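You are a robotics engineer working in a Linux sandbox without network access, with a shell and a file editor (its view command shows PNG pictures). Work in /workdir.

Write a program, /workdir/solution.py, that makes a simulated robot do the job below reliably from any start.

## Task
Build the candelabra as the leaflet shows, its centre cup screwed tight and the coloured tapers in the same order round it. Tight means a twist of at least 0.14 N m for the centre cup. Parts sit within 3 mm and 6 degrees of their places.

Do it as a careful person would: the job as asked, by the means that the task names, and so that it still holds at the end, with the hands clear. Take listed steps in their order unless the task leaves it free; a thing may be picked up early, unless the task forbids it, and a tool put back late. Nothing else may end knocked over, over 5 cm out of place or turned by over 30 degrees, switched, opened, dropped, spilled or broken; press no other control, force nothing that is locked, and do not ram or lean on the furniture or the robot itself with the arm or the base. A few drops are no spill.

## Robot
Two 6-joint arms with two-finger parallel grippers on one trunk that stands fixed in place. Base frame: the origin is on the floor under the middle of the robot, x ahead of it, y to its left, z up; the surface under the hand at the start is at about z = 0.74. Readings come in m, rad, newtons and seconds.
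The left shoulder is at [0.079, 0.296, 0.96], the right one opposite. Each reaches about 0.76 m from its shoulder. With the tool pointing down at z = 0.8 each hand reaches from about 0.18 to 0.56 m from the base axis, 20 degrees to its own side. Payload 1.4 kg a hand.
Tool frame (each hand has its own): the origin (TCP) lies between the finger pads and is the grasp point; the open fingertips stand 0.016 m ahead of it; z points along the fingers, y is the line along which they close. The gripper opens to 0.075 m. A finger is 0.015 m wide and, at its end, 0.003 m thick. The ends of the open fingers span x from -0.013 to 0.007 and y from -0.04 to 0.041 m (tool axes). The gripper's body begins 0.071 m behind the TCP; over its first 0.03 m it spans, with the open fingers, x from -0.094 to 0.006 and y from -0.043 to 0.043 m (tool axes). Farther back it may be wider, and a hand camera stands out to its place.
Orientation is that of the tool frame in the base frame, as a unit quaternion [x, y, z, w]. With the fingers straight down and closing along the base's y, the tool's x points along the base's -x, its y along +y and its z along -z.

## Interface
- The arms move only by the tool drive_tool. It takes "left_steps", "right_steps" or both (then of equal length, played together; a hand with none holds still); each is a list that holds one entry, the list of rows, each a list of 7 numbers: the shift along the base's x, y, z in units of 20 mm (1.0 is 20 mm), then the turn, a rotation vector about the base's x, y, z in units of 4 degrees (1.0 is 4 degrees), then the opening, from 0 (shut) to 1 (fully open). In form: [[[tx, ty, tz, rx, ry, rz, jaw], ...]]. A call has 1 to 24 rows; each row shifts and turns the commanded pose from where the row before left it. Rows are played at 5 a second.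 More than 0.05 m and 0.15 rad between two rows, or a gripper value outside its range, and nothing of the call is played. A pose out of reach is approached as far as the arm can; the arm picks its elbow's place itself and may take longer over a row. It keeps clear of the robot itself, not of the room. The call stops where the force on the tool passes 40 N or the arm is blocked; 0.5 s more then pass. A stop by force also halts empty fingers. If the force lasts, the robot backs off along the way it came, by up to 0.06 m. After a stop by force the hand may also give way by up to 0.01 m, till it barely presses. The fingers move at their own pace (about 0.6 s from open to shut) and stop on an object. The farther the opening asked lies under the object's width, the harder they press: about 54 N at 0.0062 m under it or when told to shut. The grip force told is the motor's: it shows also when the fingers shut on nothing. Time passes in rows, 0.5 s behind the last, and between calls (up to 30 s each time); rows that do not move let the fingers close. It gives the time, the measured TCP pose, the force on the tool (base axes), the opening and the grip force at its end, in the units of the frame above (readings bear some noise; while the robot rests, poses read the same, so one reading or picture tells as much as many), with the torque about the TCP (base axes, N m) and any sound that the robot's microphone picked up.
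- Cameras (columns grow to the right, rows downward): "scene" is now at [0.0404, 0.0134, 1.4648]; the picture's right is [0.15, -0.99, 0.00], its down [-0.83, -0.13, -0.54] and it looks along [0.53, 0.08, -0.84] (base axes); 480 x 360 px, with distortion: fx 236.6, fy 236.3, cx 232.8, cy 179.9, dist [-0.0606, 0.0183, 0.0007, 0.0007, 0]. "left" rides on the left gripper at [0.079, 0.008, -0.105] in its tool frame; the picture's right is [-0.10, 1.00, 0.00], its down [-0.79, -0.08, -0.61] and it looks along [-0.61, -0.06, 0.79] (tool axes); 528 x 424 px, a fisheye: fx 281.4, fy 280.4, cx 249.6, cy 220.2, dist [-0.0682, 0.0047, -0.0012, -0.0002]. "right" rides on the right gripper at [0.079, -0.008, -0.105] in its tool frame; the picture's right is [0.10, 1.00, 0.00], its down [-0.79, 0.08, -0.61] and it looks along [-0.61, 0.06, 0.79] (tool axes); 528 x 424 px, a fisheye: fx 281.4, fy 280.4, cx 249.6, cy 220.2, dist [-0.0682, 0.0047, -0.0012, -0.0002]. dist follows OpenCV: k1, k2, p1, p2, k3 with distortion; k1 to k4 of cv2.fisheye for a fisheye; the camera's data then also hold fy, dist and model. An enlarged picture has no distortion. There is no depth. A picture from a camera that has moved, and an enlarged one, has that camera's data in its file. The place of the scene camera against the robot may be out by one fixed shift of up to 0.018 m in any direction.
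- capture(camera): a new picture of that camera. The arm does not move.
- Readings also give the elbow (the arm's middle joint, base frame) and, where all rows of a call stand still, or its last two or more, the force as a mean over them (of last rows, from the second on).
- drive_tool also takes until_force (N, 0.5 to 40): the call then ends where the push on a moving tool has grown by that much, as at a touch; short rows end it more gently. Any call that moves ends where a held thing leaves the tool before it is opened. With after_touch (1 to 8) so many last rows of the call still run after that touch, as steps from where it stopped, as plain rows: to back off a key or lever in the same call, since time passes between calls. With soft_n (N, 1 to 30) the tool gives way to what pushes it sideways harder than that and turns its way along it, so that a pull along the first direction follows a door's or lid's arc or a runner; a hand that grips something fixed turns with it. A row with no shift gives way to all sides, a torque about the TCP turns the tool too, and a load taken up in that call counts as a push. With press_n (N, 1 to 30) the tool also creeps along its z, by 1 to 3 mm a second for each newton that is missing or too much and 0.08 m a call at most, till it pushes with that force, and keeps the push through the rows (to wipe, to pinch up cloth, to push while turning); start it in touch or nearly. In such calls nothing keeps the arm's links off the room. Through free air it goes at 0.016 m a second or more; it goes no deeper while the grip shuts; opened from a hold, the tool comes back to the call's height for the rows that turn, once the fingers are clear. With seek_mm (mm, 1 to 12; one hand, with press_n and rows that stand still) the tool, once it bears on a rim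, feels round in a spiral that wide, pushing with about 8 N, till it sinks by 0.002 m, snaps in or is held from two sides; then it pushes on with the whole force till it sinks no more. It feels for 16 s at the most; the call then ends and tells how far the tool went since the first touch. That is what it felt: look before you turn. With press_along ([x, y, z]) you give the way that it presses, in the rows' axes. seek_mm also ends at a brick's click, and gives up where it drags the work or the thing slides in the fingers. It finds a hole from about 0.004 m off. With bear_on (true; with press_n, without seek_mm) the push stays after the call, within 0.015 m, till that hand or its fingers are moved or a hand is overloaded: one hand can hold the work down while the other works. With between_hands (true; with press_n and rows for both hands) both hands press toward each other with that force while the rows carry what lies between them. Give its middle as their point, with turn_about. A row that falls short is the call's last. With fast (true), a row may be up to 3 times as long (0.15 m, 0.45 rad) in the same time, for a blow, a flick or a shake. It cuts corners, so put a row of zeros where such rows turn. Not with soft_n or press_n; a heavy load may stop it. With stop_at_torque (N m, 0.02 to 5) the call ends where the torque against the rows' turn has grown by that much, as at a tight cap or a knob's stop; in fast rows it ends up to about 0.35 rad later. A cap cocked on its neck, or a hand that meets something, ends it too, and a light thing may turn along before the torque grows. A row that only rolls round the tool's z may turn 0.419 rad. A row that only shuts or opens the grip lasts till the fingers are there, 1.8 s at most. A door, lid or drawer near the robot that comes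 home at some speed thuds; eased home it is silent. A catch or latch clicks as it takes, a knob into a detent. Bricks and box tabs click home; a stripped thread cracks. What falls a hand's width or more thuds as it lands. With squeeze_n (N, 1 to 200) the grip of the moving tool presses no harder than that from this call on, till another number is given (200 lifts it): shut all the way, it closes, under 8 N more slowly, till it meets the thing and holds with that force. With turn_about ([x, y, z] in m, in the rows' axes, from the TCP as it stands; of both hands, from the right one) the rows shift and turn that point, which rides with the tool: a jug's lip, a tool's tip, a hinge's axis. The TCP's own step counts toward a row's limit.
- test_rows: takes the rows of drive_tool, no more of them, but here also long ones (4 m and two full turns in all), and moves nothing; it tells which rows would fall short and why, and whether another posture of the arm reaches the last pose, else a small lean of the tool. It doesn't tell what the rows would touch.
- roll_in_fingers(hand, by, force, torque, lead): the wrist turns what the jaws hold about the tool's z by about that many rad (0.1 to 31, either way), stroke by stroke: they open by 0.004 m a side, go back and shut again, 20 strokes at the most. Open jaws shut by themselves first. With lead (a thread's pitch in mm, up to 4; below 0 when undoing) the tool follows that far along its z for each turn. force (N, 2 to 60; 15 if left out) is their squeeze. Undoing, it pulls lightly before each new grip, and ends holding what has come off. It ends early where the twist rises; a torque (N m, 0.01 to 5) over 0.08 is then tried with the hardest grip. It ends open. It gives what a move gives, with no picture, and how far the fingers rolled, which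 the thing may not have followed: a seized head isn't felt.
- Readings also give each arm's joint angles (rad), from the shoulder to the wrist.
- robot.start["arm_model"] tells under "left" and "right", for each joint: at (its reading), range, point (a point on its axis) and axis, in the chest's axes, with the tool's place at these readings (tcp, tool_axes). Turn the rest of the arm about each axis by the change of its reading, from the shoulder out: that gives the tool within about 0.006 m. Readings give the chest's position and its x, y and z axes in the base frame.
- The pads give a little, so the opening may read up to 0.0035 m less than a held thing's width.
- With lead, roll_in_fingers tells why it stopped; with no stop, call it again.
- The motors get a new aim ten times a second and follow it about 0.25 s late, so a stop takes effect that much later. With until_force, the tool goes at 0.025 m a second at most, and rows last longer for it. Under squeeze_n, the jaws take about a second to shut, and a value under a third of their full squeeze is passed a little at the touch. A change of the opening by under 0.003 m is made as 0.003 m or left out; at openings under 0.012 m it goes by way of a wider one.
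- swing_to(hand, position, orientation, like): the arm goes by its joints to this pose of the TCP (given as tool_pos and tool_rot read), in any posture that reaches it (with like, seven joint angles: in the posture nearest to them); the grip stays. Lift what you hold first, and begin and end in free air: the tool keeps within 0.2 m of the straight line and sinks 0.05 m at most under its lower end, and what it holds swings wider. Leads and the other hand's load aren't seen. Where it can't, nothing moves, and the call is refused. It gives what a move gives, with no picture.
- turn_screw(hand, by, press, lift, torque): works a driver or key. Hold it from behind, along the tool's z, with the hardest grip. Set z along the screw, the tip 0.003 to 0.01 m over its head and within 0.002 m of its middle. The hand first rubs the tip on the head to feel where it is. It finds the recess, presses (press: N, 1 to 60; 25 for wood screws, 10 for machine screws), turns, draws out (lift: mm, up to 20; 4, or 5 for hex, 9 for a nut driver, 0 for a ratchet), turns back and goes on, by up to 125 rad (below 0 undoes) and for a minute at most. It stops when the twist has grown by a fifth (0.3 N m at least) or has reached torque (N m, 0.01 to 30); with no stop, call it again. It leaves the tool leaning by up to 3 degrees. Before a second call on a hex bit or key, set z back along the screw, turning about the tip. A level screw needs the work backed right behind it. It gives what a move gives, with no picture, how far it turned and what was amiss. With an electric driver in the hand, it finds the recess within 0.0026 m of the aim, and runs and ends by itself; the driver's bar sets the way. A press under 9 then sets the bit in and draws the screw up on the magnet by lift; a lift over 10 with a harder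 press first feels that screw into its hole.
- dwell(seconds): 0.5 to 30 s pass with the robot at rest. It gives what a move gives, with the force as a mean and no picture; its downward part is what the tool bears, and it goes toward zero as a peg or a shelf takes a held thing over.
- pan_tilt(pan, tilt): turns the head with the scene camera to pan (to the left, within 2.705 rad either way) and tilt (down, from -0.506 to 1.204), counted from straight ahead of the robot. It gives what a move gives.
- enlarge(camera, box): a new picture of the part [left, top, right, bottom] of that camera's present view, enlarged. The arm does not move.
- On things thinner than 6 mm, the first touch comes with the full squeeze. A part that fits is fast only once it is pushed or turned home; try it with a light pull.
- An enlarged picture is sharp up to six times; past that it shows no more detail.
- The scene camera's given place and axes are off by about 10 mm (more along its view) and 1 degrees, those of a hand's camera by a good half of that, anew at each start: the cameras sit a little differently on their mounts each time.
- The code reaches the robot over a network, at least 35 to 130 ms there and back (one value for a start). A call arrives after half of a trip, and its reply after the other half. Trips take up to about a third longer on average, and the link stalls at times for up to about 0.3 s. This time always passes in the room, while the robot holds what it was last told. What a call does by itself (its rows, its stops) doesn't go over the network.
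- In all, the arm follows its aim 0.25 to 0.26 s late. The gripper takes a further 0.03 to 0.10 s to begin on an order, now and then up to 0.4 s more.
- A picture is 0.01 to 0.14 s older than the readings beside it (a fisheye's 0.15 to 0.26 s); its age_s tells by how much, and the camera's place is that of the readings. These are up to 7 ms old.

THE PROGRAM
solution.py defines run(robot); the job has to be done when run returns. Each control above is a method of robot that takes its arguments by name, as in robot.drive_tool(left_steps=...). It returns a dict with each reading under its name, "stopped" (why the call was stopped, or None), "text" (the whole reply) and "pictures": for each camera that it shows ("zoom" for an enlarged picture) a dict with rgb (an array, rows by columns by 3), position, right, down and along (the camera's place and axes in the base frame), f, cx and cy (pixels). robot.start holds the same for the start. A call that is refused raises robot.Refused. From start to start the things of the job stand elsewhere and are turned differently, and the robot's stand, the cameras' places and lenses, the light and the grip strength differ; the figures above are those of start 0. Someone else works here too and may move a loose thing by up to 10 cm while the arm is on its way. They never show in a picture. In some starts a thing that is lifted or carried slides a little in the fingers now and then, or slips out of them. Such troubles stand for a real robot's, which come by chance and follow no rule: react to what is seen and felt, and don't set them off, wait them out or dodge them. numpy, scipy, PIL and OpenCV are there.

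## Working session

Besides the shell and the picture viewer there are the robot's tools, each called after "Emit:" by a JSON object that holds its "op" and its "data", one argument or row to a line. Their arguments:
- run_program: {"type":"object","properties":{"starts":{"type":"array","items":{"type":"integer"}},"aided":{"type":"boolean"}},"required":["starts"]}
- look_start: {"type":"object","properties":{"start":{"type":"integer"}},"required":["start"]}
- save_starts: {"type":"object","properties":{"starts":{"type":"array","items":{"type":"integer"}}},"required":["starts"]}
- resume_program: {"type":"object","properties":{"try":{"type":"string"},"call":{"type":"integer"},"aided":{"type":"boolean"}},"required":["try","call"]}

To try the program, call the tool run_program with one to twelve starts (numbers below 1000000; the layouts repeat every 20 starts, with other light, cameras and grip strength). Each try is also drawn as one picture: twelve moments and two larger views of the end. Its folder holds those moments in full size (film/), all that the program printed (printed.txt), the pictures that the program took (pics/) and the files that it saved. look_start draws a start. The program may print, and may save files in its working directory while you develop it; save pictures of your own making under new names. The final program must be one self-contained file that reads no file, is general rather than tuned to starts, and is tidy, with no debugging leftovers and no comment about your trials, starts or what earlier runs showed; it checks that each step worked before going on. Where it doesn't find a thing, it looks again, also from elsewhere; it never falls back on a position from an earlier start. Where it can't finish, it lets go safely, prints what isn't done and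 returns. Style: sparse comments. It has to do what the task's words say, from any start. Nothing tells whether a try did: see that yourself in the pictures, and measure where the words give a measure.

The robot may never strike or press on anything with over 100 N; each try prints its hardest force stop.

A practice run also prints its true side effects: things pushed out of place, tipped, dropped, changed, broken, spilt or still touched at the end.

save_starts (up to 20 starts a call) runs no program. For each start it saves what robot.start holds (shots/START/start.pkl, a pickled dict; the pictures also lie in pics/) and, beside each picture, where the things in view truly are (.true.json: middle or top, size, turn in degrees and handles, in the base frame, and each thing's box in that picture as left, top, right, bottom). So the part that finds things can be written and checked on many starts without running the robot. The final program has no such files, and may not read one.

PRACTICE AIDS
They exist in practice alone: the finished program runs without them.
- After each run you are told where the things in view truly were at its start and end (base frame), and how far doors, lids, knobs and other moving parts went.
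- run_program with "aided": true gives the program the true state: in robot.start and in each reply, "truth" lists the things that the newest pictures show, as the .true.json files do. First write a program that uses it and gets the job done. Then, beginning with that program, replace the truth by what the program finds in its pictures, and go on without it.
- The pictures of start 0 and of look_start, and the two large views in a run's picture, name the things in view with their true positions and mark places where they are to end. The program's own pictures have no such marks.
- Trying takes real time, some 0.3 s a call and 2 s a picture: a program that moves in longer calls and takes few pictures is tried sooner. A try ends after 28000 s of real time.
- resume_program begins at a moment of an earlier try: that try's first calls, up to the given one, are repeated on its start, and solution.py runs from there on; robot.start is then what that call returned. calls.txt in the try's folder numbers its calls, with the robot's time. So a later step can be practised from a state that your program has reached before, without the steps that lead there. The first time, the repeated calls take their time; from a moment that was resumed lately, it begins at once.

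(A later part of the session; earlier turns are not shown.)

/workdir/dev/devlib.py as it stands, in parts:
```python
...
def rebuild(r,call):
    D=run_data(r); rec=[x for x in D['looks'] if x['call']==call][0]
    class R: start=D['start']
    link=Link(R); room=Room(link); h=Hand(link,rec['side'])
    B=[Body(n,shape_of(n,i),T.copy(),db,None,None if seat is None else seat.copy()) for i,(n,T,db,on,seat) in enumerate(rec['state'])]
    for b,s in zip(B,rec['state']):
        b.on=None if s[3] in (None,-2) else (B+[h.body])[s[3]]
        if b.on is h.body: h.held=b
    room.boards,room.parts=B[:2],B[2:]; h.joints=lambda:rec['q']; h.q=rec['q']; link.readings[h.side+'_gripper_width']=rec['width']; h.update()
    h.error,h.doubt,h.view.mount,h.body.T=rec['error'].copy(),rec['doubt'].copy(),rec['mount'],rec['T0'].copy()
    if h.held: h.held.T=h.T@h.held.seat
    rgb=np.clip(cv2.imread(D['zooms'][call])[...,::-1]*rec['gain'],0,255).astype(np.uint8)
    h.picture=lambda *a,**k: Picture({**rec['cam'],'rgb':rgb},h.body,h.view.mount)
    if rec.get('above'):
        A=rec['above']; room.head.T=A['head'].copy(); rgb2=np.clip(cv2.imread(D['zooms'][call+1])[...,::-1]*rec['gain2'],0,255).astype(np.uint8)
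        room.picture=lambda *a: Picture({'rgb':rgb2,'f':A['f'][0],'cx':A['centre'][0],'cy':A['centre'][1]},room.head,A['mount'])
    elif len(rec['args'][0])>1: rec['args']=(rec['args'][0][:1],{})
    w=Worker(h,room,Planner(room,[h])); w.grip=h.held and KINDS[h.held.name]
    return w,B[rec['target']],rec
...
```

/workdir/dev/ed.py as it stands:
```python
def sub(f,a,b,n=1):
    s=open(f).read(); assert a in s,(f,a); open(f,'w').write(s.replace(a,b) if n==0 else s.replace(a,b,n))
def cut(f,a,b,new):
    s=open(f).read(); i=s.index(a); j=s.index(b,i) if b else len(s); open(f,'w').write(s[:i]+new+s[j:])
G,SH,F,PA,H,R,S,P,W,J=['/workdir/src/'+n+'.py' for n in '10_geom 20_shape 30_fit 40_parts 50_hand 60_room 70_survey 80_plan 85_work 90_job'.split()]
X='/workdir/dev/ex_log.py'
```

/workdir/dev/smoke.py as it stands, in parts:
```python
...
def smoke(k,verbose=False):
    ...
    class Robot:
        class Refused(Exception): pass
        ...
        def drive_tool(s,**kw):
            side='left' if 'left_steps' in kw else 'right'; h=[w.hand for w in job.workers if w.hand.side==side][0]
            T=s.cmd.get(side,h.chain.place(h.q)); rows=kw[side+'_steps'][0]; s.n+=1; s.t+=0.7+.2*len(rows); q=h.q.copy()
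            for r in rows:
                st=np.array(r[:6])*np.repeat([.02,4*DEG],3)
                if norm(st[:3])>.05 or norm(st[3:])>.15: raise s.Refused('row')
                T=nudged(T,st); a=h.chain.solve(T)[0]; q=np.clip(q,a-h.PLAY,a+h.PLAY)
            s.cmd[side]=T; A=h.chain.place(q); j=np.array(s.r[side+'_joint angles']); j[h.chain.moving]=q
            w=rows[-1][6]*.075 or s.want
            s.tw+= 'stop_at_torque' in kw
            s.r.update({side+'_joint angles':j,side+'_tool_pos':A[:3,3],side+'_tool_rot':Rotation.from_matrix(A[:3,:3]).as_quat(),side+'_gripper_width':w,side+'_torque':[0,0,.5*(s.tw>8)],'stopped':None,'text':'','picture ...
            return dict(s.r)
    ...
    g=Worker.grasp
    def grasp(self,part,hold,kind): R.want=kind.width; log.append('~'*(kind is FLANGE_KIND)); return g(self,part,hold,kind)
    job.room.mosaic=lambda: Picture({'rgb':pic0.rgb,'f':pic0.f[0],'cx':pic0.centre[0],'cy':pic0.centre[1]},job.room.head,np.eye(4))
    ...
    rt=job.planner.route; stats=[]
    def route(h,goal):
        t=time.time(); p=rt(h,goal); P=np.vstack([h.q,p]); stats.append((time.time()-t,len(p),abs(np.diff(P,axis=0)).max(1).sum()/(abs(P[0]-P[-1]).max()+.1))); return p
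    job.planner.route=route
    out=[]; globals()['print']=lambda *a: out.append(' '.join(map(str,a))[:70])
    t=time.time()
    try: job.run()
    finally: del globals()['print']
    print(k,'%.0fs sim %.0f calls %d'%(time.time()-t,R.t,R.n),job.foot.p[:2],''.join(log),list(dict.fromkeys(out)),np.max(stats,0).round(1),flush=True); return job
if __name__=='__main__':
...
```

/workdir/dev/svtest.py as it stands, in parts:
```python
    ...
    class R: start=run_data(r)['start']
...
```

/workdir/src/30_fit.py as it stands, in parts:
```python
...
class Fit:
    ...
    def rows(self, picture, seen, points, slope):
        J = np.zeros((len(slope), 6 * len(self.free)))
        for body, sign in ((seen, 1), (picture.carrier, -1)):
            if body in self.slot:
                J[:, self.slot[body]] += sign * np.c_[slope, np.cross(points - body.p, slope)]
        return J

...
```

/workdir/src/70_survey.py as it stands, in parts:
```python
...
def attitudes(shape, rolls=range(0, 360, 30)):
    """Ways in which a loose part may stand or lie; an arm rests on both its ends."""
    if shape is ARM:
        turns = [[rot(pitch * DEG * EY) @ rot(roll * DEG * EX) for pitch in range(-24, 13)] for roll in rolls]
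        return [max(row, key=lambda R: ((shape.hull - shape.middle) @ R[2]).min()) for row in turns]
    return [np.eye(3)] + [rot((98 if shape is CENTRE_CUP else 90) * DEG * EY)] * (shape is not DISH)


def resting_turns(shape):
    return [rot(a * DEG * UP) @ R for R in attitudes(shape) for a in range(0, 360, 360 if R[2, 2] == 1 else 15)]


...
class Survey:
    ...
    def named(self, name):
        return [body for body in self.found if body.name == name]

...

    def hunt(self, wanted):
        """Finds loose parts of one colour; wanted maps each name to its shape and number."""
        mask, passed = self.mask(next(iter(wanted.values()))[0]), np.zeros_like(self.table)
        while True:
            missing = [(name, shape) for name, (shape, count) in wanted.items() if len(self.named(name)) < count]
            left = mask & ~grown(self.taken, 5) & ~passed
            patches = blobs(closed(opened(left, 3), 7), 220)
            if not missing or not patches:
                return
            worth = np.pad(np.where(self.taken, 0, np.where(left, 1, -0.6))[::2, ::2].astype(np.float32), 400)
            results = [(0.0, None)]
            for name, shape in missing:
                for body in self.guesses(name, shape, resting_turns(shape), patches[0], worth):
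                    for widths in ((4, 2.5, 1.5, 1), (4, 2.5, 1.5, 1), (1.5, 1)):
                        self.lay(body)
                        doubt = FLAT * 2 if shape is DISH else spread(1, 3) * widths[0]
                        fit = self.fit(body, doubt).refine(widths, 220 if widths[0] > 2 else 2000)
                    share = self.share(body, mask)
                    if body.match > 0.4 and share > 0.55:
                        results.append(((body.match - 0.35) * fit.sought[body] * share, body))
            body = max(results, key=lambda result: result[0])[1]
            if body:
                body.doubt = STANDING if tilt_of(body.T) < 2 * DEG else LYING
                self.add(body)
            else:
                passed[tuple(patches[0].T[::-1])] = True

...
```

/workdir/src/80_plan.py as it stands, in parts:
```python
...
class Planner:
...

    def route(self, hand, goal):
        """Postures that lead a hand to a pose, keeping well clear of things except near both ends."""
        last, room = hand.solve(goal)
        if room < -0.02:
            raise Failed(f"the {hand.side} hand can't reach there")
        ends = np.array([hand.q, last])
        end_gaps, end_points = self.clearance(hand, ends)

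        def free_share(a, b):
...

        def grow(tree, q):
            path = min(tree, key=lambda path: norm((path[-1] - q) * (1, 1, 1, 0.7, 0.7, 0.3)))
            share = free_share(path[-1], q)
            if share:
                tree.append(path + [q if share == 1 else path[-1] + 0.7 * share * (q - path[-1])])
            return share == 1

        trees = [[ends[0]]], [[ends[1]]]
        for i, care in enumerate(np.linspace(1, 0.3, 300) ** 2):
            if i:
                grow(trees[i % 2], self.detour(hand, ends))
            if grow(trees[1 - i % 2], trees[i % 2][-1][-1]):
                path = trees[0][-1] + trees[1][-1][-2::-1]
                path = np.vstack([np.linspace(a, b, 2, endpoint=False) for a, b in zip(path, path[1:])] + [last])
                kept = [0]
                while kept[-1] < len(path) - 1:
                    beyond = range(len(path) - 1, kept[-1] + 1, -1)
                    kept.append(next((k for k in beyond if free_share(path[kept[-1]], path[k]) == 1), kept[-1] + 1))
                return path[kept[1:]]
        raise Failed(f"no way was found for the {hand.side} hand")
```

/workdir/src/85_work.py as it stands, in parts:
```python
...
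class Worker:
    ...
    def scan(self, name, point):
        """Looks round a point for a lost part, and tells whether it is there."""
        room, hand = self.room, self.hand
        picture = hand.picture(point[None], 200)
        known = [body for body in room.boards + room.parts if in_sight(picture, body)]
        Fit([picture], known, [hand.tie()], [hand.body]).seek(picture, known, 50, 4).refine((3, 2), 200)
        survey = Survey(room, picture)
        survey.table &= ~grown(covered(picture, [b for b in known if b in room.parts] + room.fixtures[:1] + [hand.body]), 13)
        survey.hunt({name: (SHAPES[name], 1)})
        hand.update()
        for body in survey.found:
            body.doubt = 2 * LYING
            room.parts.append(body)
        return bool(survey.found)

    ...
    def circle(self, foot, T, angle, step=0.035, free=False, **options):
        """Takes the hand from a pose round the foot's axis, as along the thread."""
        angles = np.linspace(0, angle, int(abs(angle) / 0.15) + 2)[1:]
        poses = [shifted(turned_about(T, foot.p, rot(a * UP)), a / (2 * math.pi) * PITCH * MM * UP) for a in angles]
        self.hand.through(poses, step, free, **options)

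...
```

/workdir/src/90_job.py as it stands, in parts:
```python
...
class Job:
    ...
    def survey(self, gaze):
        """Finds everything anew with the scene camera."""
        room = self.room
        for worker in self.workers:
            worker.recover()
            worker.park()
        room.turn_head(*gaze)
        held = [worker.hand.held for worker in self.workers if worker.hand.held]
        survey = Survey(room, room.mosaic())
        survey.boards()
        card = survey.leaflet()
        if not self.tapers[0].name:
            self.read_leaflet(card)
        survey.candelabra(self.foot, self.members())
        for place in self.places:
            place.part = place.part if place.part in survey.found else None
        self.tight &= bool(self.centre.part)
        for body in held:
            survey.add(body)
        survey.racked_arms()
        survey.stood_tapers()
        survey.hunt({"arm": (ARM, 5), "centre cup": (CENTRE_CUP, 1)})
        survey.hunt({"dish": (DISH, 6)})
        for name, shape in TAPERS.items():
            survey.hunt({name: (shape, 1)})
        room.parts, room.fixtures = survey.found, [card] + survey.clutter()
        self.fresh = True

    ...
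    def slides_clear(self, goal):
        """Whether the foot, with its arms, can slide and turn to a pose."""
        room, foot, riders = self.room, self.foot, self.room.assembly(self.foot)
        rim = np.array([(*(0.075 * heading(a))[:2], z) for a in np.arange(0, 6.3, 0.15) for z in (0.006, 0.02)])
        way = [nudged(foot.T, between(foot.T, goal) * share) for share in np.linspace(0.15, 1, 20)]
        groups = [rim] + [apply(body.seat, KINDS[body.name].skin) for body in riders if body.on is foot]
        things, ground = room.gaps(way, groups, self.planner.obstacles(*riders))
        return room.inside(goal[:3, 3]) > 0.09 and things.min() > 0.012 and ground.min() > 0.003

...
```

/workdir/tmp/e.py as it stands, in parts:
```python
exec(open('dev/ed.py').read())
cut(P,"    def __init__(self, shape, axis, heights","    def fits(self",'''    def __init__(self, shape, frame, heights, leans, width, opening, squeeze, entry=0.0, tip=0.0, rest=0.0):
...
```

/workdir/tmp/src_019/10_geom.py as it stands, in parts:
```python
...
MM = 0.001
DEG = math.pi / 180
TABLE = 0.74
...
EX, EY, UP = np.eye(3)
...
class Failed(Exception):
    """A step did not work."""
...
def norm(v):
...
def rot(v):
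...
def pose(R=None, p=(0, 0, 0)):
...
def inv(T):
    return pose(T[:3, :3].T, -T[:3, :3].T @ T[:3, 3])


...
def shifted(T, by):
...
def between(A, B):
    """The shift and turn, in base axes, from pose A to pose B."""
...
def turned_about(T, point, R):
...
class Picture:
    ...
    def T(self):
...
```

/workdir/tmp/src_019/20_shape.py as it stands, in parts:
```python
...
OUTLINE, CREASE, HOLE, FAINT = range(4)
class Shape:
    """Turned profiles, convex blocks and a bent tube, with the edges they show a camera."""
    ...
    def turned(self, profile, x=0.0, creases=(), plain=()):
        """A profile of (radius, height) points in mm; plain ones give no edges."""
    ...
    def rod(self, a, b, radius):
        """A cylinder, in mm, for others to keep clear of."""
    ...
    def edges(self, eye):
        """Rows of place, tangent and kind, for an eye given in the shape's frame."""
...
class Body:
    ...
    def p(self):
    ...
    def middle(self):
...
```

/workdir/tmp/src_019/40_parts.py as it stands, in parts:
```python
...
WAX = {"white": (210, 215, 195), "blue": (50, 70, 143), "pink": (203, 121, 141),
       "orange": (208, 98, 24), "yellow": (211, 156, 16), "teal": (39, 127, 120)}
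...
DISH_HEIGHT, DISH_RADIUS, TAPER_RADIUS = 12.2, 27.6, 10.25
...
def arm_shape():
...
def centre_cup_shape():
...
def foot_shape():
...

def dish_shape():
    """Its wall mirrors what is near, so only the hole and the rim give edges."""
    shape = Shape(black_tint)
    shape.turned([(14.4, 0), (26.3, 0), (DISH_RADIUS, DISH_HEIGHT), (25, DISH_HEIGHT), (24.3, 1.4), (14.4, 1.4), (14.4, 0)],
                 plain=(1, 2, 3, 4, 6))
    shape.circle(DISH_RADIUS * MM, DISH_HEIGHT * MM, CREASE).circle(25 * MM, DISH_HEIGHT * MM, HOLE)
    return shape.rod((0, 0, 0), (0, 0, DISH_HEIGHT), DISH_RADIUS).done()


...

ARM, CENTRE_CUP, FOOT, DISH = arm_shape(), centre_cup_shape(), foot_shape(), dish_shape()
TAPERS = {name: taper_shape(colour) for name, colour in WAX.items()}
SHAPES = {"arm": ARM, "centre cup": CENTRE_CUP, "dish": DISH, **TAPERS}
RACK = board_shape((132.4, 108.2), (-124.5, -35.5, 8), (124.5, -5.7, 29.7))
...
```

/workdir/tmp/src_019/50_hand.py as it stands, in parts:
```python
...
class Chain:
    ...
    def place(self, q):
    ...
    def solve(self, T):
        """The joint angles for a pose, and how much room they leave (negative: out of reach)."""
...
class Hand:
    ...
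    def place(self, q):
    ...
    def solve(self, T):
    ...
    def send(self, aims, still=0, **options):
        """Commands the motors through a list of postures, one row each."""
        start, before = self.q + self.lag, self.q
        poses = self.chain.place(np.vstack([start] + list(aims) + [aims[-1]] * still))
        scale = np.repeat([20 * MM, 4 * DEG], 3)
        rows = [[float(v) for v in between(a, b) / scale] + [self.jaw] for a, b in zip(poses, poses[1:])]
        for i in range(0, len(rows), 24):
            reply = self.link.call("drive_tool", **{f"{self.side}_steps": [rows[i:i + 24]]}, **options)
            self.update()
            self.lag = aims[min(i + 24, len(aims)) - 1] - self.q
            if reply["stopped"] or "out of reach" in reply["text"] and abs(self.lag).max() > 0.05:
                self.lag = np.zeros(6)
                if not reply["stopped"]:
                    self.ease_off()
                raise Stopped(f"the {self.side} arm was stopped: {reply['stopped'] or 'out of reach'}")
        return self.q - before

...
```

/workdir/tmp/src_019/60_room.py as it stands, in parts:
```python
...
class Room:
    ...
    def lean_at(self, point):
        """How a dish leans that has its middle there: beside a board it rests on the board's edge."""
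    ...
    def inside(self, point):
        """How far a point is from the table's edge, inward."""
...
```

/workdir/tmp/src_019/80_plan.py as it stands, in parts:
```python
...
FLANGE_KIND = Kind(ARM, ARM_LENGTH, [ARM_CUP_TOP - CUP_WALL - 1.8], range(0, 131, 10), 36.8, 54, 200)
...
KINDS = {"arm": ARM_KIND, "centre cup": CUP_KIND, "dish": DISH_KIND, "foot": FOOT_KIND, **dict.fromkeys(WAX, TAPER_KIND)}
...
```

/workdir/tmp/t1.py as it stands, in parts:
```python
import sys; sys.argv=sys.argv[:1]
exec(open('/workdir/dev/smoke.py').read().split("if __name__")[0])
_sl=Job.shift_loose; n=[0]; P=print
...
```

```bash
cd /workdir && grep -n "def apply" -A6 src/10_geom.py && python3 - <<'E'
exec(open('dev/ed.py').read())
sub('dev/smoke.py',"log.append('~'*(kind is FLANGE_KIND))","log.append('~'*(kind is not KINDS[part.name]))")
cut(P,"                kept = [0]\n","        raise Failed(f\"no way was found",'''                kept = [0]
                while kept[-1] < len(path) - 1:
                    beyond = range(len(path) - 1, kept[-1] + 1, -1)
                    kept.append(next((k for k in beyond if free_share(path[kept[-1]], path[k]) == 1), kept[-1] + 1))
                return (lowered(path[kept]) if hand.held else path[kept])[1:]
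''')
sub(P,"        trees = [[ends[0]]], [[ends[1]]]\n",'''        def lowered(path):
            for _ in range(30 * (len(path) - 2)):
                trial, k = path.copy(), self.random.integers(1, len(path) - 1)
                aside = hand.solve(shifted(hand.place(path[k]), self.random.normal((0, 0, -0.015), 0.025)))[0]
                trial[k] = aside + self.random.uniform(0, 0.3) * (path[k + self.random.choice((-1, 1))] - aside)
                if hand.solve(hand.place(trial[k]))[1] > 0.05 and self.exposure(hand, trial) < 0.98 * self.exposure(hand, path):
                    if free_share(trial[k - 1], trial[k]) == 1 and free_share(trial[k], trial[k + 1]) == 1:
                        path = trial
            return path

        trees = [[ends[0]]], [[ends[1]]]
''')
sub(P,"    def route(self, hand, goal):",'''    def exposure(self, hand, path):
        """How much of a way the held part spends high up or near the table's edge."""
        fine = np.vstack([np.linspace(a, b, 6, endpoint=False) for a, b in zip(path, path[1:])] + [path[-1]])
        points = (hand.place((fine[1:] + fine[:-1]) / 2) @ hand.held.seat @ pose(None, hand.held.shape.middle))[:, :3, 3]
        return abs(np.diff(fine, axis=0)).max(1) @ [p[2] - TABLE + 3 * max(0, 0.08 - self.room.inside(p)) for p in points]

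    def route(self, hand, goal):''')
sub('dev/smoke.py',"return p\n    job.planner.route=route","""
        if h.held:
            f=np.vstack([np.linspace(a,b,10) for a,b in zip(P,P[1:])]); pts=(h.place(f)@h.held.seat@pose(None,h.held.shape.middle))[:,:3,3]
            carr.append('%s%d:%.0f/%.0f/%.0f'%(h.held.name[0],len(p),100*(pts[:,2].max()-TABLE),100*min(job.room.inside(x) for x in pts),100*job.planner.exposure(h,P)))
        return p
    job.planner.route=route; carr=[]""")
sub('dev/smoke.py',",flush=True); return job",",' '.join(carr) if os.environ.get('CARR') else '',flush=True); return job")
sub('dev/smoke.py',"+.1))); \n","+.1)))\n")
E
cat dev/devlib.py | head -30; (CARR=1 python3 dev/smoke.py 2 3 & CARR=1 python3 dev/smoke.py 4 5; wait)
```

```text
88:def apply(T, points):
89-    return np.asarray(points, float) @ T[:3, :3].T + T[:3, 3]
90-
91-
92-def shifted(T, by):
93-    T = np.array(T)
94-    T[..., :3, 3] += by
import glob, pickle, time, sys, os
os.environ['OPENBLAS_NUM_THREADS']='1'
for _f in sorted(glob.glob('/workdir/src/*.py')):
    exec(compile(open(_f).read(), _f, 'exec'))
sys.path.insert(0,'/workdir/tmp')
from mont import mont
np.set_printoptions(precision=4, suppress=True, linewidth=170)
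def zooms(run):
    L=pickle.load(open(glob.glob(f'/workdir/runs/{run}*/log.pkl')[0],'rb')); out=[]; last={}
    for n,k,r,t in L:
        last={**last,**{a:b for a,b in r.items() if a!='pictures'}}
        if 'zoom' in r['pictures']: out.append((k['camera'],r['pictures']['zoom'],last))
    return L[0][2],out
def stated(d):
    c=Body('cam',None,Picture.stated_pose(d)); return Picture(d,c,np.eye(4))
def overlay(pic, bodies, hiding=(), scale=2, crop=True, pad=14):
    im=cv2.resize(pic.rgb[...,::-1],None,fx=scale,fy=scale,interpolation=cv2.INTER_CUBIC); allp=[]
    for b in bodies:
        if not in_sight(pic,b): continue
        e=Edges(pic,b,[o for o in list(bodies)+list(hiding) if in_sight(pic,o)],900)
        if not len(e.local): continue
        px,_,_=e.view(); allp.append(px)
        for p,s,k in zip(px,e.side,e.kind):
            q=((p+0.5)*scale-0.5)*16
            cv2.circle(im,(int(q[0]),int(q[1])),14,(255,0,255) if s else (255,255,0) if k==HOLE else (255,40,0),-1,cv2.LINE_AA,4)
    if crop and allp:
        a=np.vstack(allp); lo=np.maximum(a.min(0)-pad,0)*scale; hi=(a.max(0)+pad)*scale
        im=im[int(lo[1]):int(hi[1]),int(lo[0]):int(hi[0])]
    return im
def pack(ims,out,W=1900):
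2 92s sim 775 calls 422 [0.3901 0.0701] F12 La2:5 La4:10 La2:10 La1:5 La2:10 Lc3:10 Rd3:6 Rd4:5 Rd3:7 Rd3:7 Rd0:9 Rd2:9 Rw3:10 Rt6:9 Rb4:10 Ry3:10 Rp5:10 Ro3:10  ['Trouble: drive_tool was refused: row.', 'The candelabra is built.'] [3.8 4.  2.2] a3:18/8/29 a2:15/13/15 a1:15/13/8 a3:18/2/48 a2:15/5/27 c2:23/9/12 d2:21/15/16 d2:20/10/16 d3:23/3/17 d2:23/9/13 d3:18/-2/25 d2:19/8/12 w2:29/9/24 t3:28/13/29 b3:23/20/12 y4:39/3/25 y2:25/-13/34 y3:25/-13/96 p2:23/10/13 o2:25/-1/27
4 170s sim 945 calls 504 [0.39   0.1002] F-24 La2:10 F-144 La2:10 La2:10 F126 La4:10 * La3:9 Lc3:10 Rd3:10 Rd3:10 Rd0:9 Rd3:7 Ld4:3 * * * Ld2:1 Rw4:10 Rb6:8 Rt4:10 Rp3:10 Ry3:10 Ro3:10  ['The candelabra is built.'] [6.6 4.  1.6] a2:15/12/7 a2:15/13/11 a2:15/6/20 a2:21/8/19 a2:9/13/7 a2:24/13/24 c3:19/10/9 d3:21/13/15 d3:20/-1/33 d3:18/5/11 d2:21/8/17 d3:21/13/35 d2:13/13/11 d1:5/10/4 d2:6/8/13 d3:23/8/59 w3:26/10/22 b2:27/19/25 t2:33/8/24 p2:25/18/8 y2:26/-1/24 o2:22/5/15
3 92s sim 759 calls 416 [0.35 0.06] F12 La4:10 La0:7 La2:10 La4:7 La1:10 Lc3:10 Rd4:6 Rd3:10 Rd3:7 Rd2:9 Rd2:8 Rd0:10 Rw3:10 Ro6:9 Ry3:10 Rp3:10 Rt3:10 Rb3:10  ['The candelabra is built.'] [5.8 4.  1.8] a2:15/16/16 a2:20/7/28 a1:15/10/8 a3:20/2/22 a2:25/5/35 c2:25/9/15 d2:19/10/23 d2:27/14/38 d3:20/2/21 d2:20/9/18 d3:17/8/39 d2:20/-1/32 w3:26/9/17 o3:25/12/35 y3:23/20/22 p3:30/2/30 t2:23/10/12 b4:22/-1/26
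5 90s sim 782 calls 424 [0.34   0.1601] F0 La5:4 La2:10 La3:5 La1:6 La2:8 Lc3:10 Ld0:5 Rd3:10 Rd3:7 Rd2:9 Ld3:8 Ld3:6 Lw4:10 Rb4:10 Ro6:9 Ry3:10 Rt3:10 Lp4:10  ['The candelabra is built.'] [4.8 3.  3.3] a1:15/11/19 a2:22/9/18 a3:22/12/33 a3:25/3/47 a3:20/3/36 c2:24/9/14 d2:21/0/46 d2:18/13/19 d2:23/9/16 d2:21/1/31 d3:18/10/12 d3:23/9/62 w2:25/9/27 b3:24/0/39 o2:23/20/24 y2:25/13/13 t2:24/1/22 p3:27/12/37
```

```bash
cd /workdir && python3 - <<'E'
exec(open('dev/ed.py').read())
sub(P,"""        def lowered(path):
            for _ in range(30 * (len(path) - 2)):""","""        def lowered(path):
            parts = [np.linspace(a, b, math.ceil(abs(b - a).max() + 1e-6), endpoint=False) for a, b in zip(path, path[1:])]
            path = np.vstack(parts + [last])
            for _ in range(40 * (len(path) - 2)):""")
sub(P,"self.random.normal((0, 0, -0.015), 0.025)","self.random.normal((0.01, 0, -0.01), 0.03)")
sub(P,"< 0.98 * self.exposure","< 0.99 * self.exposure")
sub('dev/smoke.py',"raise s.Refused('row')","raise s.Refused('row %.3f %.3f %d/%d'%(norm(st[:3]),norm(st[3:]),rows.index(r),len(rows)))")
E
(CARR=1 python3 dev/smoke.py 2 3 & CARR=1 python3 dev/smoke.py 4 5; wait)
```

```text
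2 88s sim 763 calls 418 [0.3901 0.0701] F12 La2:5 La4:10 La2:10 La1:5 La2:10 Lc3:10 Rd3:6 Rd4:5 Rd3:7 Rd3:7 Rd0:9 Rd2:9 Rw3:10 Rt6:9 Rb4:10 Ry3:10 Rp5:10 Ro3:10  ['The candelabra is built.'] [4.9 5.  2.1] a5:17/7/23 a2:15/16/13 a1:15/13/8 a5:16/3/35 a3:15/5/26 c2:24/9/11 d2:18/18/10 d3:19/10/16 d3:19/3/18 d2:21/9/15 d3:20/-1/17 d2:18/9/12 w3:25/8/22 t5:25/13/25 b3:23/17/15 y2:31/3/30 p2:24/10/14 o2:24/-1/25
4 158s sim 905 calls 488 [0.39   0.1002] F-24 La2:10 F-144 La2:10 La2:10 F126 La4:10 * La4:8 Lc3:10 Rd3:10 Rd3:10 Rd0:9 Rd3:7 Ld4:3 * * Ld2:1 Rw4:10 Rb6:8 Rt4:10 Rp3:10 Ry3:10 Ro3:10  ['The candelabra is built.'] [7.6 4.  1.7] a2:15/13/8 a2:15/15/10 a2:24/6/24 a2:17/8/17 a2:9/14/7 a4:19/14/24 c2:23/10/11 d3:20/15/15 d4:20/-1/27 d2:19/5/12 d3:22/8/16 d4:18/17/24 d4:14/13/13 d2:5/10/7 d4:17/8/19 w4:29/10/31 b3:23/19/24 t2:33/8/25 p2:24/18/8 y2:23/-1/23 o2:23/5/16
3 96s sim 761 calls 416 [0.35 0.06] F12 La4:10 La0:7 La2:10 La4:7 La1:10 Lc3:10 Rd4:6 Rd3:10 Rd3:7 Rd2:9 Rd2:8 Rd0:10 Rw3:10 Ro6:9 Ry3:10 Rp3:10 Rt3:10 Rb3:10  ['The candelabra is built.'] [6.  5.  2.1] a3:15/16/16 a3:20/10/24 a1:15/10/8 a3:18/3/17 a3:21/5/22 c2:22/9/15 d3:21/10/19 d5:18/17/24 d3:20/2/21 d3:21/9/16 d4:18/8/32 d3:22/-1/34 w3:26/9/29 o3:30/15/35 y3:25/20/21 p3:34/2/35 t2:23/10/11 b3:25/-1/31
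5 99s sim 779 calls 423 [0.34   0.1601] F0 La5:4 La2:10 La3:5 La1:6 La2:8 Lc3:10 Ld0:5 Rd3:10 Rd3:7 Rd2:9 Ld3:8 Ld3:6 Lw4:10 Rb4:10 Ro6:9 Ry3:10 Rt3:10 Lp4:10  ['The candelabra is built.'] [6.6 6.  2.4] a2:15/11/15 a3:23/9/18 a5:20/12/31 a5:20/4/37 a3:23/3/31 c2:22/9/12 d4:20/0/44 d2:21/12/15 d2:24/9/17 d3:18/1/27 d2:19/10/12 d6:19/10/58 w3:24/9/26 b3:28/0/32 o2:23/18/23 y2:26/13/16 t3:24/1/19 p4:32/12/43
```

```bash
cd /workdir && grep -l "was refused" runs/*/printed.txt runs/*/log.txt 2>/dev/null | head; python3 - <<'E'
exec(open('dev/ed.py').read())
cut(P,"        def lowered(path):","        trees = [[ends[0]]]","")
cut(P,"    def exposure(self","    def route(self","")
sub(P,"return (lowered(path[kept]) if hand.held else path[kept])[1:]","return path[kept[1:]]")
sub('dev/smoke.py',"100*job.planner.exposure(h,P)","0")
sub(H,'''        """Commands the motors through a list of postures, one row each."""
        start, before = self.q + self.lag, self.q
        poses = self.chain.place(np.vstack([start] + list(aims) + [aims[-1]] * still))
''','''        """Commands the motors through a list of postures, one row each, or two where one would be too long."""
        before, postures = self.q, [self.q + self.lag]
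        for aim in list(aims) + [aims[-1]] * still:
            step = between(*self.chain.place([postures[-1], aim]))
            postures += [(postures[-1] + aim) / 2, aim] if norm(step[:3]) > 0.049 or norm(step[3:]) > 0.148 else [aim]
        poses = self.chain.place(postures)
''')
sub(H,"self.lag = aims[min(i + 24, len(aims)) - 1] - self.q","self.lag = postures[min(i + 24, len(rows))] - self.q")
sub(J,"room.inside(goal[:3, 3]) > 0.09","room.inside(goal[:3, 3]) > 0.105")
E
grep -n "def between" -A5 src/10_geom.py; ls runs | tail -30; ls runs/019_start54
```

```text
runs/011_start1/printed.txt
runs/011_start1/log.txt
111:def between(A, B):
112-    """The shift and turn, in base axes, from pose A to pose B."""
113-    return np.r_[B[:3, 3] - A[:3, 3], log_rot(B[:3, :3] @ A[:3, :3].T)]
114-
115-
116-def turned_about(T, point, R):
016_start29
016_start33
016_start34
016_start36
017_start23
017_start34
018_start40
018_start41
018_start42
018_start43
018_start44
018_start45
018_start46
018_start47
018_start48
018_start49
018_start50
018_start51
019_start52
019_start53
019_start54
019_start55
019_start56
019_start57
019_start58
019_start59
019_start61
019_start64
019_start66
019_start71
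calls.txt
film
film.png
log.txt
looks.pkl
m0014.png
m0079.png
m0147.png
m0210.png
m0306.png
m0342.png
m0368.png
m0398.png
m0424.png
m0450.png
m0477.png
m0499.png
m0524.png
m0549.png
m0574.png
m0599.png
m0630.png
m0660.png
o0015.jpg
o0026.jpg
o0034.jpg
o0042.jpg
o0054.jpg
o0065.jpg
o0079.jpg
o0083.jpg
o0092.jpg
o0104.jpg
o0120.jpg
o0132.jpg
o0147.jpg
o0159.jpg
o0171.jpg
o0187.jpg
o0199.jpg
o0210.jpg
o0221.jpg
o0234.jpg
o0246.jpg
o0255.jpg
o0264.jpg
o0276.jpg
o0286.jpg
o0306.jpg
o0310.jpg
o0321.jpg
o0333.jpg
o0342.jpg
o0368.jpg
o0398.jpg
o0424.jpg
o0450.jpg
o0477.jpg
o0499.jpg
o0524.jpg
o0549.jpg
o0574.jpg
o0599.jpg
o0630.jpg
o0660.jpg
pics
printed.txt
solution.py
```

```bash
cd /workdir && cat src/20_shape.py | sed -n 1,125p; cat dev/ex_log.py; grep -n "DISH\b" src/*.py | grep -v "^src/40"
```

```text
# ---------------------------------------------------------------- shapes

OUTLINE, CREASE, HOLE, FAINT = range(4)


class Shape:
    """Turned profiles, convex blocks and a bent tube, with the edges they show a camera."""

    def __init__(self, tint=None, spacing=1.5 * MM, matt=False):
        self.tint, self.spacing, self.matt = tint, spacing, matt
        self.cones, self.blocks, self.tube, self.pieces = np.zeros((0, 6)), [], None, []
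        self.fixed = np.zeros((0, 7))
        self.solids = []

    def path(self, points, kind, closed=False):
        """An edge; a hole lies to its left."""
        points = np.asarray(points, float)
        points = np.vstack([points, points[:1]]) if closed else points
        along = np.r_[0, np.cumsum(np.linalg.norm(np.diff(points, axis=0), axis=1))]
        count = max(2, int(along[-1] / self.spacing))
        at = (np.arange(count) + 0.5) * along[-1] / count
        i = np.searchsorted(along, at) - 1
        tangents = unit(points[i + 1] - points[i])
        places = points[i] + tangents * (at - along[i])[:, None]
        self.fixed = np.vstack([self.fixed, np.c_[places, tangents, np.full(count, kind)]])
        return self

    def circle(self, r, z, kind, x=0.0, lobes=0, depth=0.0):
        a = np.linspace(0, 2 * math.pi, 192, endpoint=False)
        r = r - depth * np.abs(np.sin(lobes * a / 2))
        return self.path(np.c_[x + r * np.cos(a), r * np.sin(a), np.full(len(a), z)], kind, True)

    def turned(self, profile, x=0.0, creases=(), plain=()):
        """A profile of (radius, height) points in mm; plain ones give no edges."""
        profile = np.array(profile, float) * MM
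        a = np.linspace(0, 2 * math.pi, 20, endpoint=False)
        rings = [np.c_[x + r * np.cos(a), r * np.sin(a), np.full(20, z)] for r, z in profile]
        for i, (r, z) in enumerate(profile):
            if r > 0 and i not in plain:
                self.circle(r, z, CREASE if i in creases else OUTLINE, x)
            if i:
                r0, z0 = profile[i - 1]
                limb = not (i in plain and i - 1 in plain)
                self.cones = np.vstack([self.cones, [x, r0, z0, r, z, limb]])
                if abs(z - z0) > 0.4 * MM:
                    self.pieces.append(np.vstack(rings[i - 1:i + 1]))
        return self

    def block(self, corners, kind=OUTLINE):
        corners = np.asarray(corners, float)
        hull = ConvexHull(corners)
        self.blocks.append(np.unique(hull.equations.round(6), axis=0))
        self.pieces.append(corners)
        for i, face in enumerate(hull.simplices if kind is not None else ()):
            for k, j in enumerate(hull.neighbors[i]):
                if j > i and hull.equations[i, :3] @ hull.equations[j, :3] < 0.97:
                    self.path(corners[np.delete(face, k)], kind)
        return self

    def box(self, low, high, kind=OUTLINE):
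        return self.block(np.array(list(itertools.product(*zip(low, high)))) * MM, kind)

    def bent(self, points, radius):
        self.tube = (np.asarray(points, float), radius)
        cube = unit(np.array([c for c in itertools.product((-1, 0, 1), repeat=3) if any(c)])) * radius
        self.pieces += [np.vstack([a + cube, b + cube]) for a, b in zip(points, points[1:])]
        return self

    def rod(self, a, b, radius):
        """A cylinder, in mm, for others to keep clear of."""
        a, b = np.array(a) * MM, np.array(b) * MM
        self.solids.append((pose(align(UP, unit(b - a)), (a + b) / 2), np.array([0, 0, norm(b - a) / 2]), radius * MM))
        return self

    def slab(self, low, high):
        """A box, in mm, for others to keep clear of."""
        low, high = np.array(low) * MM, np.array(high) * MM
        self.solids.append((pose(None, (low + high) / 2), (high - low) / 2, 0.0))
        return self

    def done(self):
        self.hull = np.vstack(self.pieces)
        self.hull = self.hull[ConvexHull(self.hull).vertices]
        self.middle = (self.hull.min(0) + self.hull.max(0)) / 2
        self.radius = np.linalg.norm(self.hull - self.middle, axis=1).max() * 1.02
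        return self

    def edges(self, eye):
        """Rows of place, tangent and kind, for an eye given in the shape's frame."""
        rows = [self.fixed]
        for x, r0, z0, r1, z1, limb in self.cones:
            if not limb or abs(z1 - z0) < 1.2 * MM:
                continue
            cosine = (r0 + (r1 - r0) * (eye[2] - z0) / (z1 - z0)) / math.hypot(eye[0] - x, eye[1])
            if abs(cosine) >= 1:
                continue
            count = max(1, int(math.hypot(r1 - r0, z1 - z0) / self.spacing))
            share = ((np.arange(count) + 0.5) / count)[:, None]
            for side in (-1, 1):
                out = heading(math.atan2(eye[1], eye[0] - x) + side * math.acos(cosine))
                a, b = x * EX + r0 * out + z0 * UP, x * EX + r1 * out + z1 * UP
                rows.append(np.c_[a + share * (b - a), np.tile(np.r_[unit(b - a), OUTLINE], (count, 1))])
        if self.tube:
            points, radius = self.tube
            steps = np.diff(points, axis=0)
            places = np.vstack([points[:-1] + share * steps for share in (0.17, 0.5, 0.83)])
            tangents = np.tile(unit(steps), (3, 1))
            out = unit(np.cross(tangents, places - eye)) * radius
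            rows += [np.c_[places + side * out, tangents, np.full(len(out), OUTLINE)] for side in (-1, 1)]
        return np.vstack(rows)

    def depth(self, eye, rays):
        """How far each ray from the eye goes till it meets the shape."""
        found = np.full(len(rays), np.inf)
        to_middle = self.middle - eye
        near = to_middle @ to_middle - (rays @ to_middle) ** 2 < self.radius ** 2
        d = rays[near]
        if not len(d):
            return found
        hits = []
        with np.errstate(all="ignore"):
            if len(self.cones):
                x, r0, z0, r1, z1, _ = self.cones.T
                z1 = np.where(abs(z1 - z0) < 1e-5, z0 + 1e-5, z1)
                slope = (r1 - r0) / (z1 - z0)
import pickle, time, traceback, os
_LOG=open('log.txt','w'); _N=[0]; _POSES=[]; _CALLS=[]; _SENDS=[]; _T0=time.time()
def say(*a): _LOG.write(' '.join(str(x) for x in a)+chr(10)); _LOG.flush()
def _f(v,n=1): return '['+' '.join('%.*f'%(n,x) for x in np.ravel(v))+']'
_call=Link.call
def _logged_call(self,name,**k):
    _N[0]+=1
    r=_call(self,name,**k); _CALLS.append((name,k,{**r,'pictures':{c:{a:b for a,b in d.items() if a!='rgb'} for c,d in r.get('pictures',{}).items()}}))
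    if name not in ('enlarge',):
        side='right' if 'right_steps' in k or k.get('hand')=='right' else 'left'
        say('   #%d %s t=%.1f %s n=%s F=%s w=%.1f %s'%(_N[0],name,r.get('t',0),side[0],len(k.get(side+'_steps',[[]])[0]),_f(r.get(side+'_contact_force',[])),1e3*r.get(side+'_gripper_width',0),r.get('stopped') or ''), [l for l in r['text'].split(chr(10)) if 'sound' in l or 'reach' in l] if 'sound' in r['text'] or 'out of reach' in r['text'] else '')
    return r
Link.call=_logged_call
def _draw(fit,name):
    ims=[]
    for pic in fit.pictures:
        im=np.ascontiguousarray(pic.rgb[...,::-1]).copy()
        for e in fit.edges:
            if e.picture is pic:
                for p,w in zip(e.view()[0],e.linear(1.0)[1]):
                    cv2.circle(im,(int(p[0]*16),int(p[1]*16)),10,(255,0,255) if w>.5 else (255,60,0),-1,cv2.LINE_AA,4)
        cv2.putText(im,name,(4,16),0,.5,(0,0,255),1); ims.append(im)
    H=max(i.shape[0] for i in ims); cv2.imwrite('o%s.jpg'%name.split()[0],np.hstack([np.pad(i,((0,H-i.shape[0]),(0,0),(0,0))) for i in ims]),[1,88])
_look=Worker.look; _grade=Fit.grade; _LAST=[None]
def _g(self): _grade(self); _LAST[0]=self
Fit.grade=_g
_restore=Fit.restore
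def _logged_look(self,target,*a,**k):
    h=self.hand; T0=h.T.copy(); rel0=inv(h.T)@target.T; seat0=h.held.seat.copy() if h.held else None; t=time.process_time()
    state=[(b.name,b.T.copy(),b.doubt,None if not b.on else (self.room.boards+self.room.parts+[h.body]).index(b.on) if b.on in self.room.boards+self.room.parts+[h.body] else -2,None if b.seat is None else b.seat.copy()) for b in self.room.boards+self.room.parts]
    rec=dict(state=state,side=h.side,q=h.q.copy(),error=h.error.copy(),doubt=h.doubt.copy(),mount=h.view.mount,width=h.width,target=(self.room.boards+self.room.parts).index(target),args=(a,k),call=_N[0]+1,lag=h.lag.copy(),T0=T0,held=h.held and h.held.name)
    ok=False
    try:
        r=_look(self,target,*a,**k); ok=True; return r
    finally:
        fit=_LAST[0]; d=between(rel0,inv(h.T)@target.T); rec.update(ok=ok,T=h.T.copy()); _POSES.append(rec)
        rec['cam']=_CALLS[rec['call']-1][2]['pictures'].get('zoom',{}); rec['gain']=h.link.gains[h.side]; rec['gain2']=h.link.gains['scene']; rec['above']=_POSES2.get(_N[0])
        s='LOOK #%d %s %s moved %s %s'%(rec['call'],'ok' if ok else 'LOST',target.name,_f(d[:3]/MM),_f(d[3:]/DEG))
        if h.held: d=between(seat0,h.held.seat); s+=' held %s %s'%(_f(d[:3]/MM),_f(d[3:]/DEG))
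        say(s,' '.join('%s%.2f/%d'%(b.name[:2],b.match,fit.sought[b]) for b in fit.shown[:5]),'%.1fs'%(time.process_time()-t))
        if not ok or len(_POSES)%3==0: _draw(fit,'%04d %s'%(rec['call'],target.name))
Worker.look=_logged_look
def _wrap(cls,name,show=None):
    f=getattr(cls,name)
    def g(self,*a,**k):
        if not show: say('>>',name,*[getattr(x,'name','') for x in a],'call',_N[0])
        r=f(self,*a,**k)
        if show: say('  ',name,show(self,r,*a))
        return r
    setattr(cls,name,g)
for _n in ('take','mount','slide_foot','screw','lay_down'): _wrap(Worker,_n)
_wrap(Worker,'mount',lambda s,r,p:'RESULT %s %s %s'%(p.name,'ok' if p.part else 'CROOKED',_f(between(p.part.on.T@p.part.seat,p.part.T)/np.repeat([MM,DEG],3)) if p.part else ''))
_wrap(Worker,'twist',lambda s,r,foot,a,*k:'%.0f z %.2f yaw %.1f tq %.2f'%(a/DEG,(s.hand.held.p[2]-foot.p[2])/MM,bearing(foot.T[:3,0])/DEG,s.hand.reading('torque')[2]))
_wrap(Job,'next_move',lambda s,r,*a:'none' if not r else '%s %s at %s tilt %.0f lean %.0f -> %s'%(r[0].hand.side,r[1].name,_f(r[1].p,3),tilt_of(r[1].T)/DEG,180-tilt_of(r[2])/DEG,_f(r[3].T[:3,3],3)))
_mosaic=Room.mosaic; _MOS=[]
def _m(self,*a):
    p=_mosaic(self,*a); _MOS.append(p); cv2.imwrite('m%04d.png'%_N[0],p.rgb[...,::-1]); _SURVEYS.append(dict(call=_N[0],f=p.f,centre=p.centre,mount=p.mount,head=self.head.T.copy(),parts=[(b.name,b.T.copy(),b.on and b.on.name) for b in self.parts])); return p
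Room.mosaic=_m; _SURVEYS=[]
_survey=Job.survey
def _s(self,g):
    t=time.process_time(); _survey(self,g); pic=_MOS[-1]; fit=Fit([pic],self.room.parts,[],self.room.boards); fit.trace()
    for e in fit.edges: e.search(3)
    _draw(fit,'%04d survey'%_N[0]); _SURVEYS[-1]['found']=[(b.name,b.T.copy(),b.on and b.on.name) for b in self.room.parts]
    say('SURVEY call %d found %d members %d foot %s %.0f  %.0fs'%(_N[0],len(self.room.parts),len(self.members()),_f(self.foot.p,3),bearing(self.foot.T[:3,0])/DEG,time.process_time()-t),[p.name for p in self.tapers])
Job.survey=_s
_print=print
def print(*a):
    say('PRINT',*a,'call',_N[0])
    if not str(a[0]).startswith('Trouble'): _print(*[str(x)[:70] for x in a])
def _off(self,r,place,spin,*a):
    part=self.hand.held; g=place.T@spin; tip=KINDS[part.name].tip
    return 'to %.1f: %s %s'%(np.ravel(a[0])[-1]/MM,_f((apply(inv(g),part.point(tip))-tip)/MM),_f(log_rot(g[:3,:3].T@part.T[:3,:3])/DEG))+(' R' if len(a)>2 and a[2] else ' C' if len(a)>2 else '')
_wrap(Worker,'lower',_off); _wrap(Worker,'wiggle',_off)
_above=Worker.from_above
def _ab(self,fit,pic,wanted):
    h=self.hand; rel=lambda:apply(inv(wanted[0].T),wanted[-1].point(KINDS[wanted[-1].name].tip)); p0=rel(); r=_above(self,fit,pic,wanted)
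    _POSES2[_N[0]]=dict(head=self.room.head.T.copy(),mount=pic.mount,f=pic.f,centre=pic.centre)
    say('   above',r is not fit,_f((rel()-p0)/MM),' '.join('%s%.2f/%d'%(e.body.name[:2],e.linear(1.0)[1].mean(),len(e.local)) for e in r.edges if e.picture is pic and e.body in wanted)); return r
Worker.from_above=_ab; _POSES2={}
_wrap(Worker,'scan',lambda s,r,*a:str(r)); _wrap(Hand,'ease_off')
_wrap(Planner,'route',lambda s,r,*a:'%d nodes'%len(r))
_send=Hand.send
def _logged_send(self,aims,*a,**k):
    rec=dict(side=self.side,q0=self.q.copy(),lag0=self.lag.copy(),aims=np.array(aims),call=_N[0]+1,held=self.held and self.held.name); _SENDS.append(rec)
    try: return _send(self,aims,*a,**k)
    finally: rec.update(q1=self.q.copy())
Hand.send=_logged_send
_run=run
def run(robot):
    try: _run(robot)
    except Exception: say(traceback.format_exc()); _print(traceback.format_exc()[-200:])
    pickle.dump(dict(surveys=_SURVEYS,looks=_POSES,calls=_CALLS,sends=_SENDS,start={k:v for k,v in robot.start.items() if k!='truth'}),open('looks.pkl','wb')); say('real',time.time()-_T0)
src/70_survey.py:55:    return [np.eye(3)] + [rot((98 if shape is CENTRE_CUP else 90) * DEG * EY)] * (shape is not DISH)
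src/70_survey.py:113:        if shape is DISH:
src/70_survey.py:216:        if body.shape is DISH:
src/70_survey.py:245:        return best + [Body(name, shape, turned_about(b.T, b.middle(), R)) for b, R in zip(best, twins) if shape is not DISH]
src/70_survey.py:262:                        doubt = FLAT * 2 if shape is DISH else spread(1, 3) * widths[0]
src/80_plan.py:32:DISH_KIND = Kind(DISH, raised(0), [10.5], range(-30, 61, 15), 55, 73, 25, CUP_WALL)
src/90_job.py:60:        survey.hunt({"dish": (DISH, 6)})
```

```bash
cd /workdir && grep -n "def tool_axes" -A6 src/10_geom.py; grep -n "def tilt_of" -A3 src/10_geom.py; grep -n "SHAPES" src/*.py dev/*.py; grep -n "hunt(" dev/*.py; python3 - <<'E'
exec(open('dev/ed.py').read())
cut(PA,"def dish_shape():","    return shape.rod((0, 0, 0), (0, 0, DISH_HEIGHT)",'''def dish_shape(*rims):
    """Its wall mirrors what is near, so only the hole and the rims that lie uppermost give edges."""
    shape = Shape(black_tint)
    shape.turned([(14.4, 0), (26.3, 0), (DISH_RADIUS, DISH_HEIGHT), (25, DISH_HEIGHT), (24.3, 1.4), (14.4, 1.4), (14.4, 0)],
                 plain=(1, 2, 3, 4, 6))
    for radius, height, kind in rims:
        shape.circle(radius * MM, height * MM, kind)
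''')
sub(PA,"ARM, CENTRE_CUP, FOOT, DISH = arm_shape(), centre_cup_shape(), foot_shape(), dish_shape()\n",
"""ARM, CENTRE_CUP, FOOT = arm_shape(), centre_cup_shape(), foot_shape()
DISH = dish_shape((DISH_RADIUS, DISH_HEIGHT, CREASE), (25, DISH_HEIGHT, HOLE))
UPTURNED = dish_shape((26.3, 0, CREASE))
""")
sub(PA,'''SHAPES = {"arm": ARM, "centre cup": CENTRE_CUP, "dish": DISH, **TAPERS}''',
'''# Each sort of loose part: its name, how it may look, and how many there are.
SORTS = [("arm", ARM, 5), ("centre cup", CENTRE_CUP, 1), ("dish", DISH, 6), ("dish", UPTURNED, 6)]
SORTS += [(name, shape, 1) for name, shape in TAPERS.items()]''')
sub(S,"    return [np.eye(3)] + [rot((98 if shape is CENTRE_CUP else 90) * DEG * EY)] * (shape is not DISH)",
"    return [rot(pitch * DEG * EY) for pitch in {CENTRE_CUP: (0, 98), DISH: (0,), UPTURNED: (180,)}.get(shape, (0, 90))]")
sub(S,"360 if R[2, 2] == 1 else 15","360 if abs(R[2, 2]) > 0.999 and shape is not ARM else 15")
sub(S,"        if shape is DISH:\n            return (tint","        if shape.tint is black_tint:\n            return (tint")
sub(S,"""        if body.shape is DISH:
            body.T = turned_about(body.T, body.middle(), self.room.lean_at(body.p) @ body.T[:3, :3].T)""",
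"""        if body.name == "dish":
            body.T = turned_about(body.T, body.middle(), self.room.lean_at(body.p) @ attitudes(body.shape)[0] @ body.T[:3, :3].T)""")
sub(S,"zip(best, twins) if shape is not DISH]",'zip(best, twins) if name != "dish"]')
sub(S,"FLAT * 2 if shape is DISH else",'FLAT * 2 if name == "dish" else')
cut(S,"    def hunt(self, wanted):","            left = mask &",'''    def hunt(self, *names):
        """Finds loose parts of one colour."""
        sorts = [sort for sort in SORTS if sort[0] in names]
        mask, passed = self.mask(sorts[0][1]), np.zeros_like(self.table)
        while True:
            missing = [(name, shape) for name, shape, count in sorts if len(self.named(name)) < count]
''')
sub(W,"survey.hunt({name: (SHAPES[name], 1)})","survey.hunt(name)")
cut(J,'        survey.hunt({"arm"',"        room.parts, room.fixtures",'''        survey.hunt("arm", "centre cup")
        for name in ("dish", *WAX):
            survey.hunt(name)
''')
E
cat dev/svtest.py
```

```text
124:def tool_axes(yaw, pitch):
125-    """Fingers down, leaning by pitch toward yaw, closing along a level line."""
126-    return rot(yaw * UP) @ rot(-pitch * EY) @ np.diag([-1.0, 1.0, -1.0])
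127-
128-
129-class Picture:
130-    """A picture, and the pose of its camera on the body that carries it."""
120:def tilt_of(T):
121-    return math.acos(min(1.0, max(-1.0, T[2, 2])))
122-
123-
src/40_parts.py:124:SHAPES = {"arm": ARM, "centre cup": CENTRE_CUP, "dish": DISH, **TAPERS}
src/85_work.py:138:        survey.hunt({name: (SHAPES[name], 1)})
dev/devlib.py:70:def shape_of(n,i): return (RACK,TRAY)[i] if n=='board' else TAPERS[n] if n in WAX else FOOT if n=="foot" else SHAPES[n]
dev/devlib.py:56:    s.hunt({'arm':(ARM,5),'centre cup':(CENTRE_CUP,1)}); s.hunt({'dish':(DISH,6)})
exec(open('/workdir/dev/devlib.py').read())
# svtest.py [run:index ...] : runs Job.survey on recorded mosaics
from multiprocessing import Pool
def job_of(r,i,warp=None):
    link,room,pic,s=mosaic_of(r,i)
    if warp: pic=Picture({'rgb':warp(pic.rgb),'f':pic.f[0],'cx':pic.centre[0],'cy':pic.centre[1]},room.head,pic.mount)
    class R: start=run_data(r)['start']
    job=Job(R); job.room=room; job.planner.room=room; room.mosaic=lambda: pic; room.turn_head=lambda *a:None
    for w in job.workers: w.park=w.recover=lambda:None; w.room=room
    job.read_leaflet=lambda card:setattr(job,'card',card)
    P=s['parts']; foot=[T for n,T,on in P if n=='foot']
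    if foot: job.foot.T=foot[0].copy()
    for pl in job.places:
        if pl.on:
            for n,T,on in P:
                if on==pl.on.name and (n==pl.name or pl.name is None and n in WAX) and norm(T[:3,3]-pl.T[:3,3])<4*MM:
                    pl.part=Body(n,shape_of(n,0),T.copy(),SEATED,pl.on,inv(pl.on.T)@T)
    held=[n for n,T,on in P if on in HANDS]
    return job,pic,s,held
def one(a):
    r,i=a[:2]; warp=WARPS[a[2]] if len(a)>2 else None
    job,pic,s,held=job_of(r,i,warp); m=len(job.members()); t=time.time()
    try: job.survey(())
    except Failed as e: return f'{a} FAILED {e}'
    want={'arm':5,'dish':6,'centre cup':1,'foot':1,**dict.fromkeys(WAX,1)}
    for n in [b.name for b in job.room.parts]+held: want[n]-=1
    miss={k:v for k,v in want.items() if v}
    if warp or not i:
        c=job.card; ref=json.load(open('/workdir/tmp/cards.json')).get(str(int(r.split('start')[1])%20)) if os.path.exists('/workdir/tmp/cards.json') else None
        if not ref: print('CARD',a,c.p.round(3),round(bearing(c.T[:3,0])/DEG),c.shape.hull[:,1].max().round(3))
        elif norm(c.p[:2]-ref)>.035: miss['card']=c.p.round(2)
    if os.environ.get('DRAW'): cv2.imwrite('/workdir/tmp/sv_%s_%d.png'%(r,i),overlay(pic,job.room.parts+job.room.boards,(),1,True,40))
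    return f'{a} miss {miss} members {len(job.members())}/{m} {time.time()-t:.0f}s' if miss or m!=len(job.members()) else None
def gam(g,k): return lambda rgb: np.clip((rgb/128.)**g*128*np.array(k),0,255).astype(np.uint8)
WARPS={'red':gam(1,(1.05,1,.98)),'cyan':gam(1,(.95,1,1.02)),'hi':gam(1.2,(1.05,1.02,1)),'lo':gam(.82,(.97,1,1.02))}
if __name__=='__main__':
    if sys.argv[1:] and ':' in sys.argv[1]: L=[(a.split(':')[0],int(a.split(':')[1])) for a in sys.argv[1:]]
    else:
        L=[]
        for d in sorted(sum([glob.glob(f'/workdir/runs/{p}*/looks.pkl') for p in sys.argv[1:] or ['014','016']],[])):
            r=d.split('/')[-2]; n=len(run_data(r)['surveys']); L+=[(r,int(i)) for i in sorted(set(np.linspace(0,n-1,min(n,4)).astype(int)))]
            if os.environ.get('WARP'): L+=[(r,0,w) for w in WARPS]
    with Pool(2) as p:
        out=[o for o in p.map(one,L,1) if o]
    print(len(L),'surveys');print('\n'.join(out))
```

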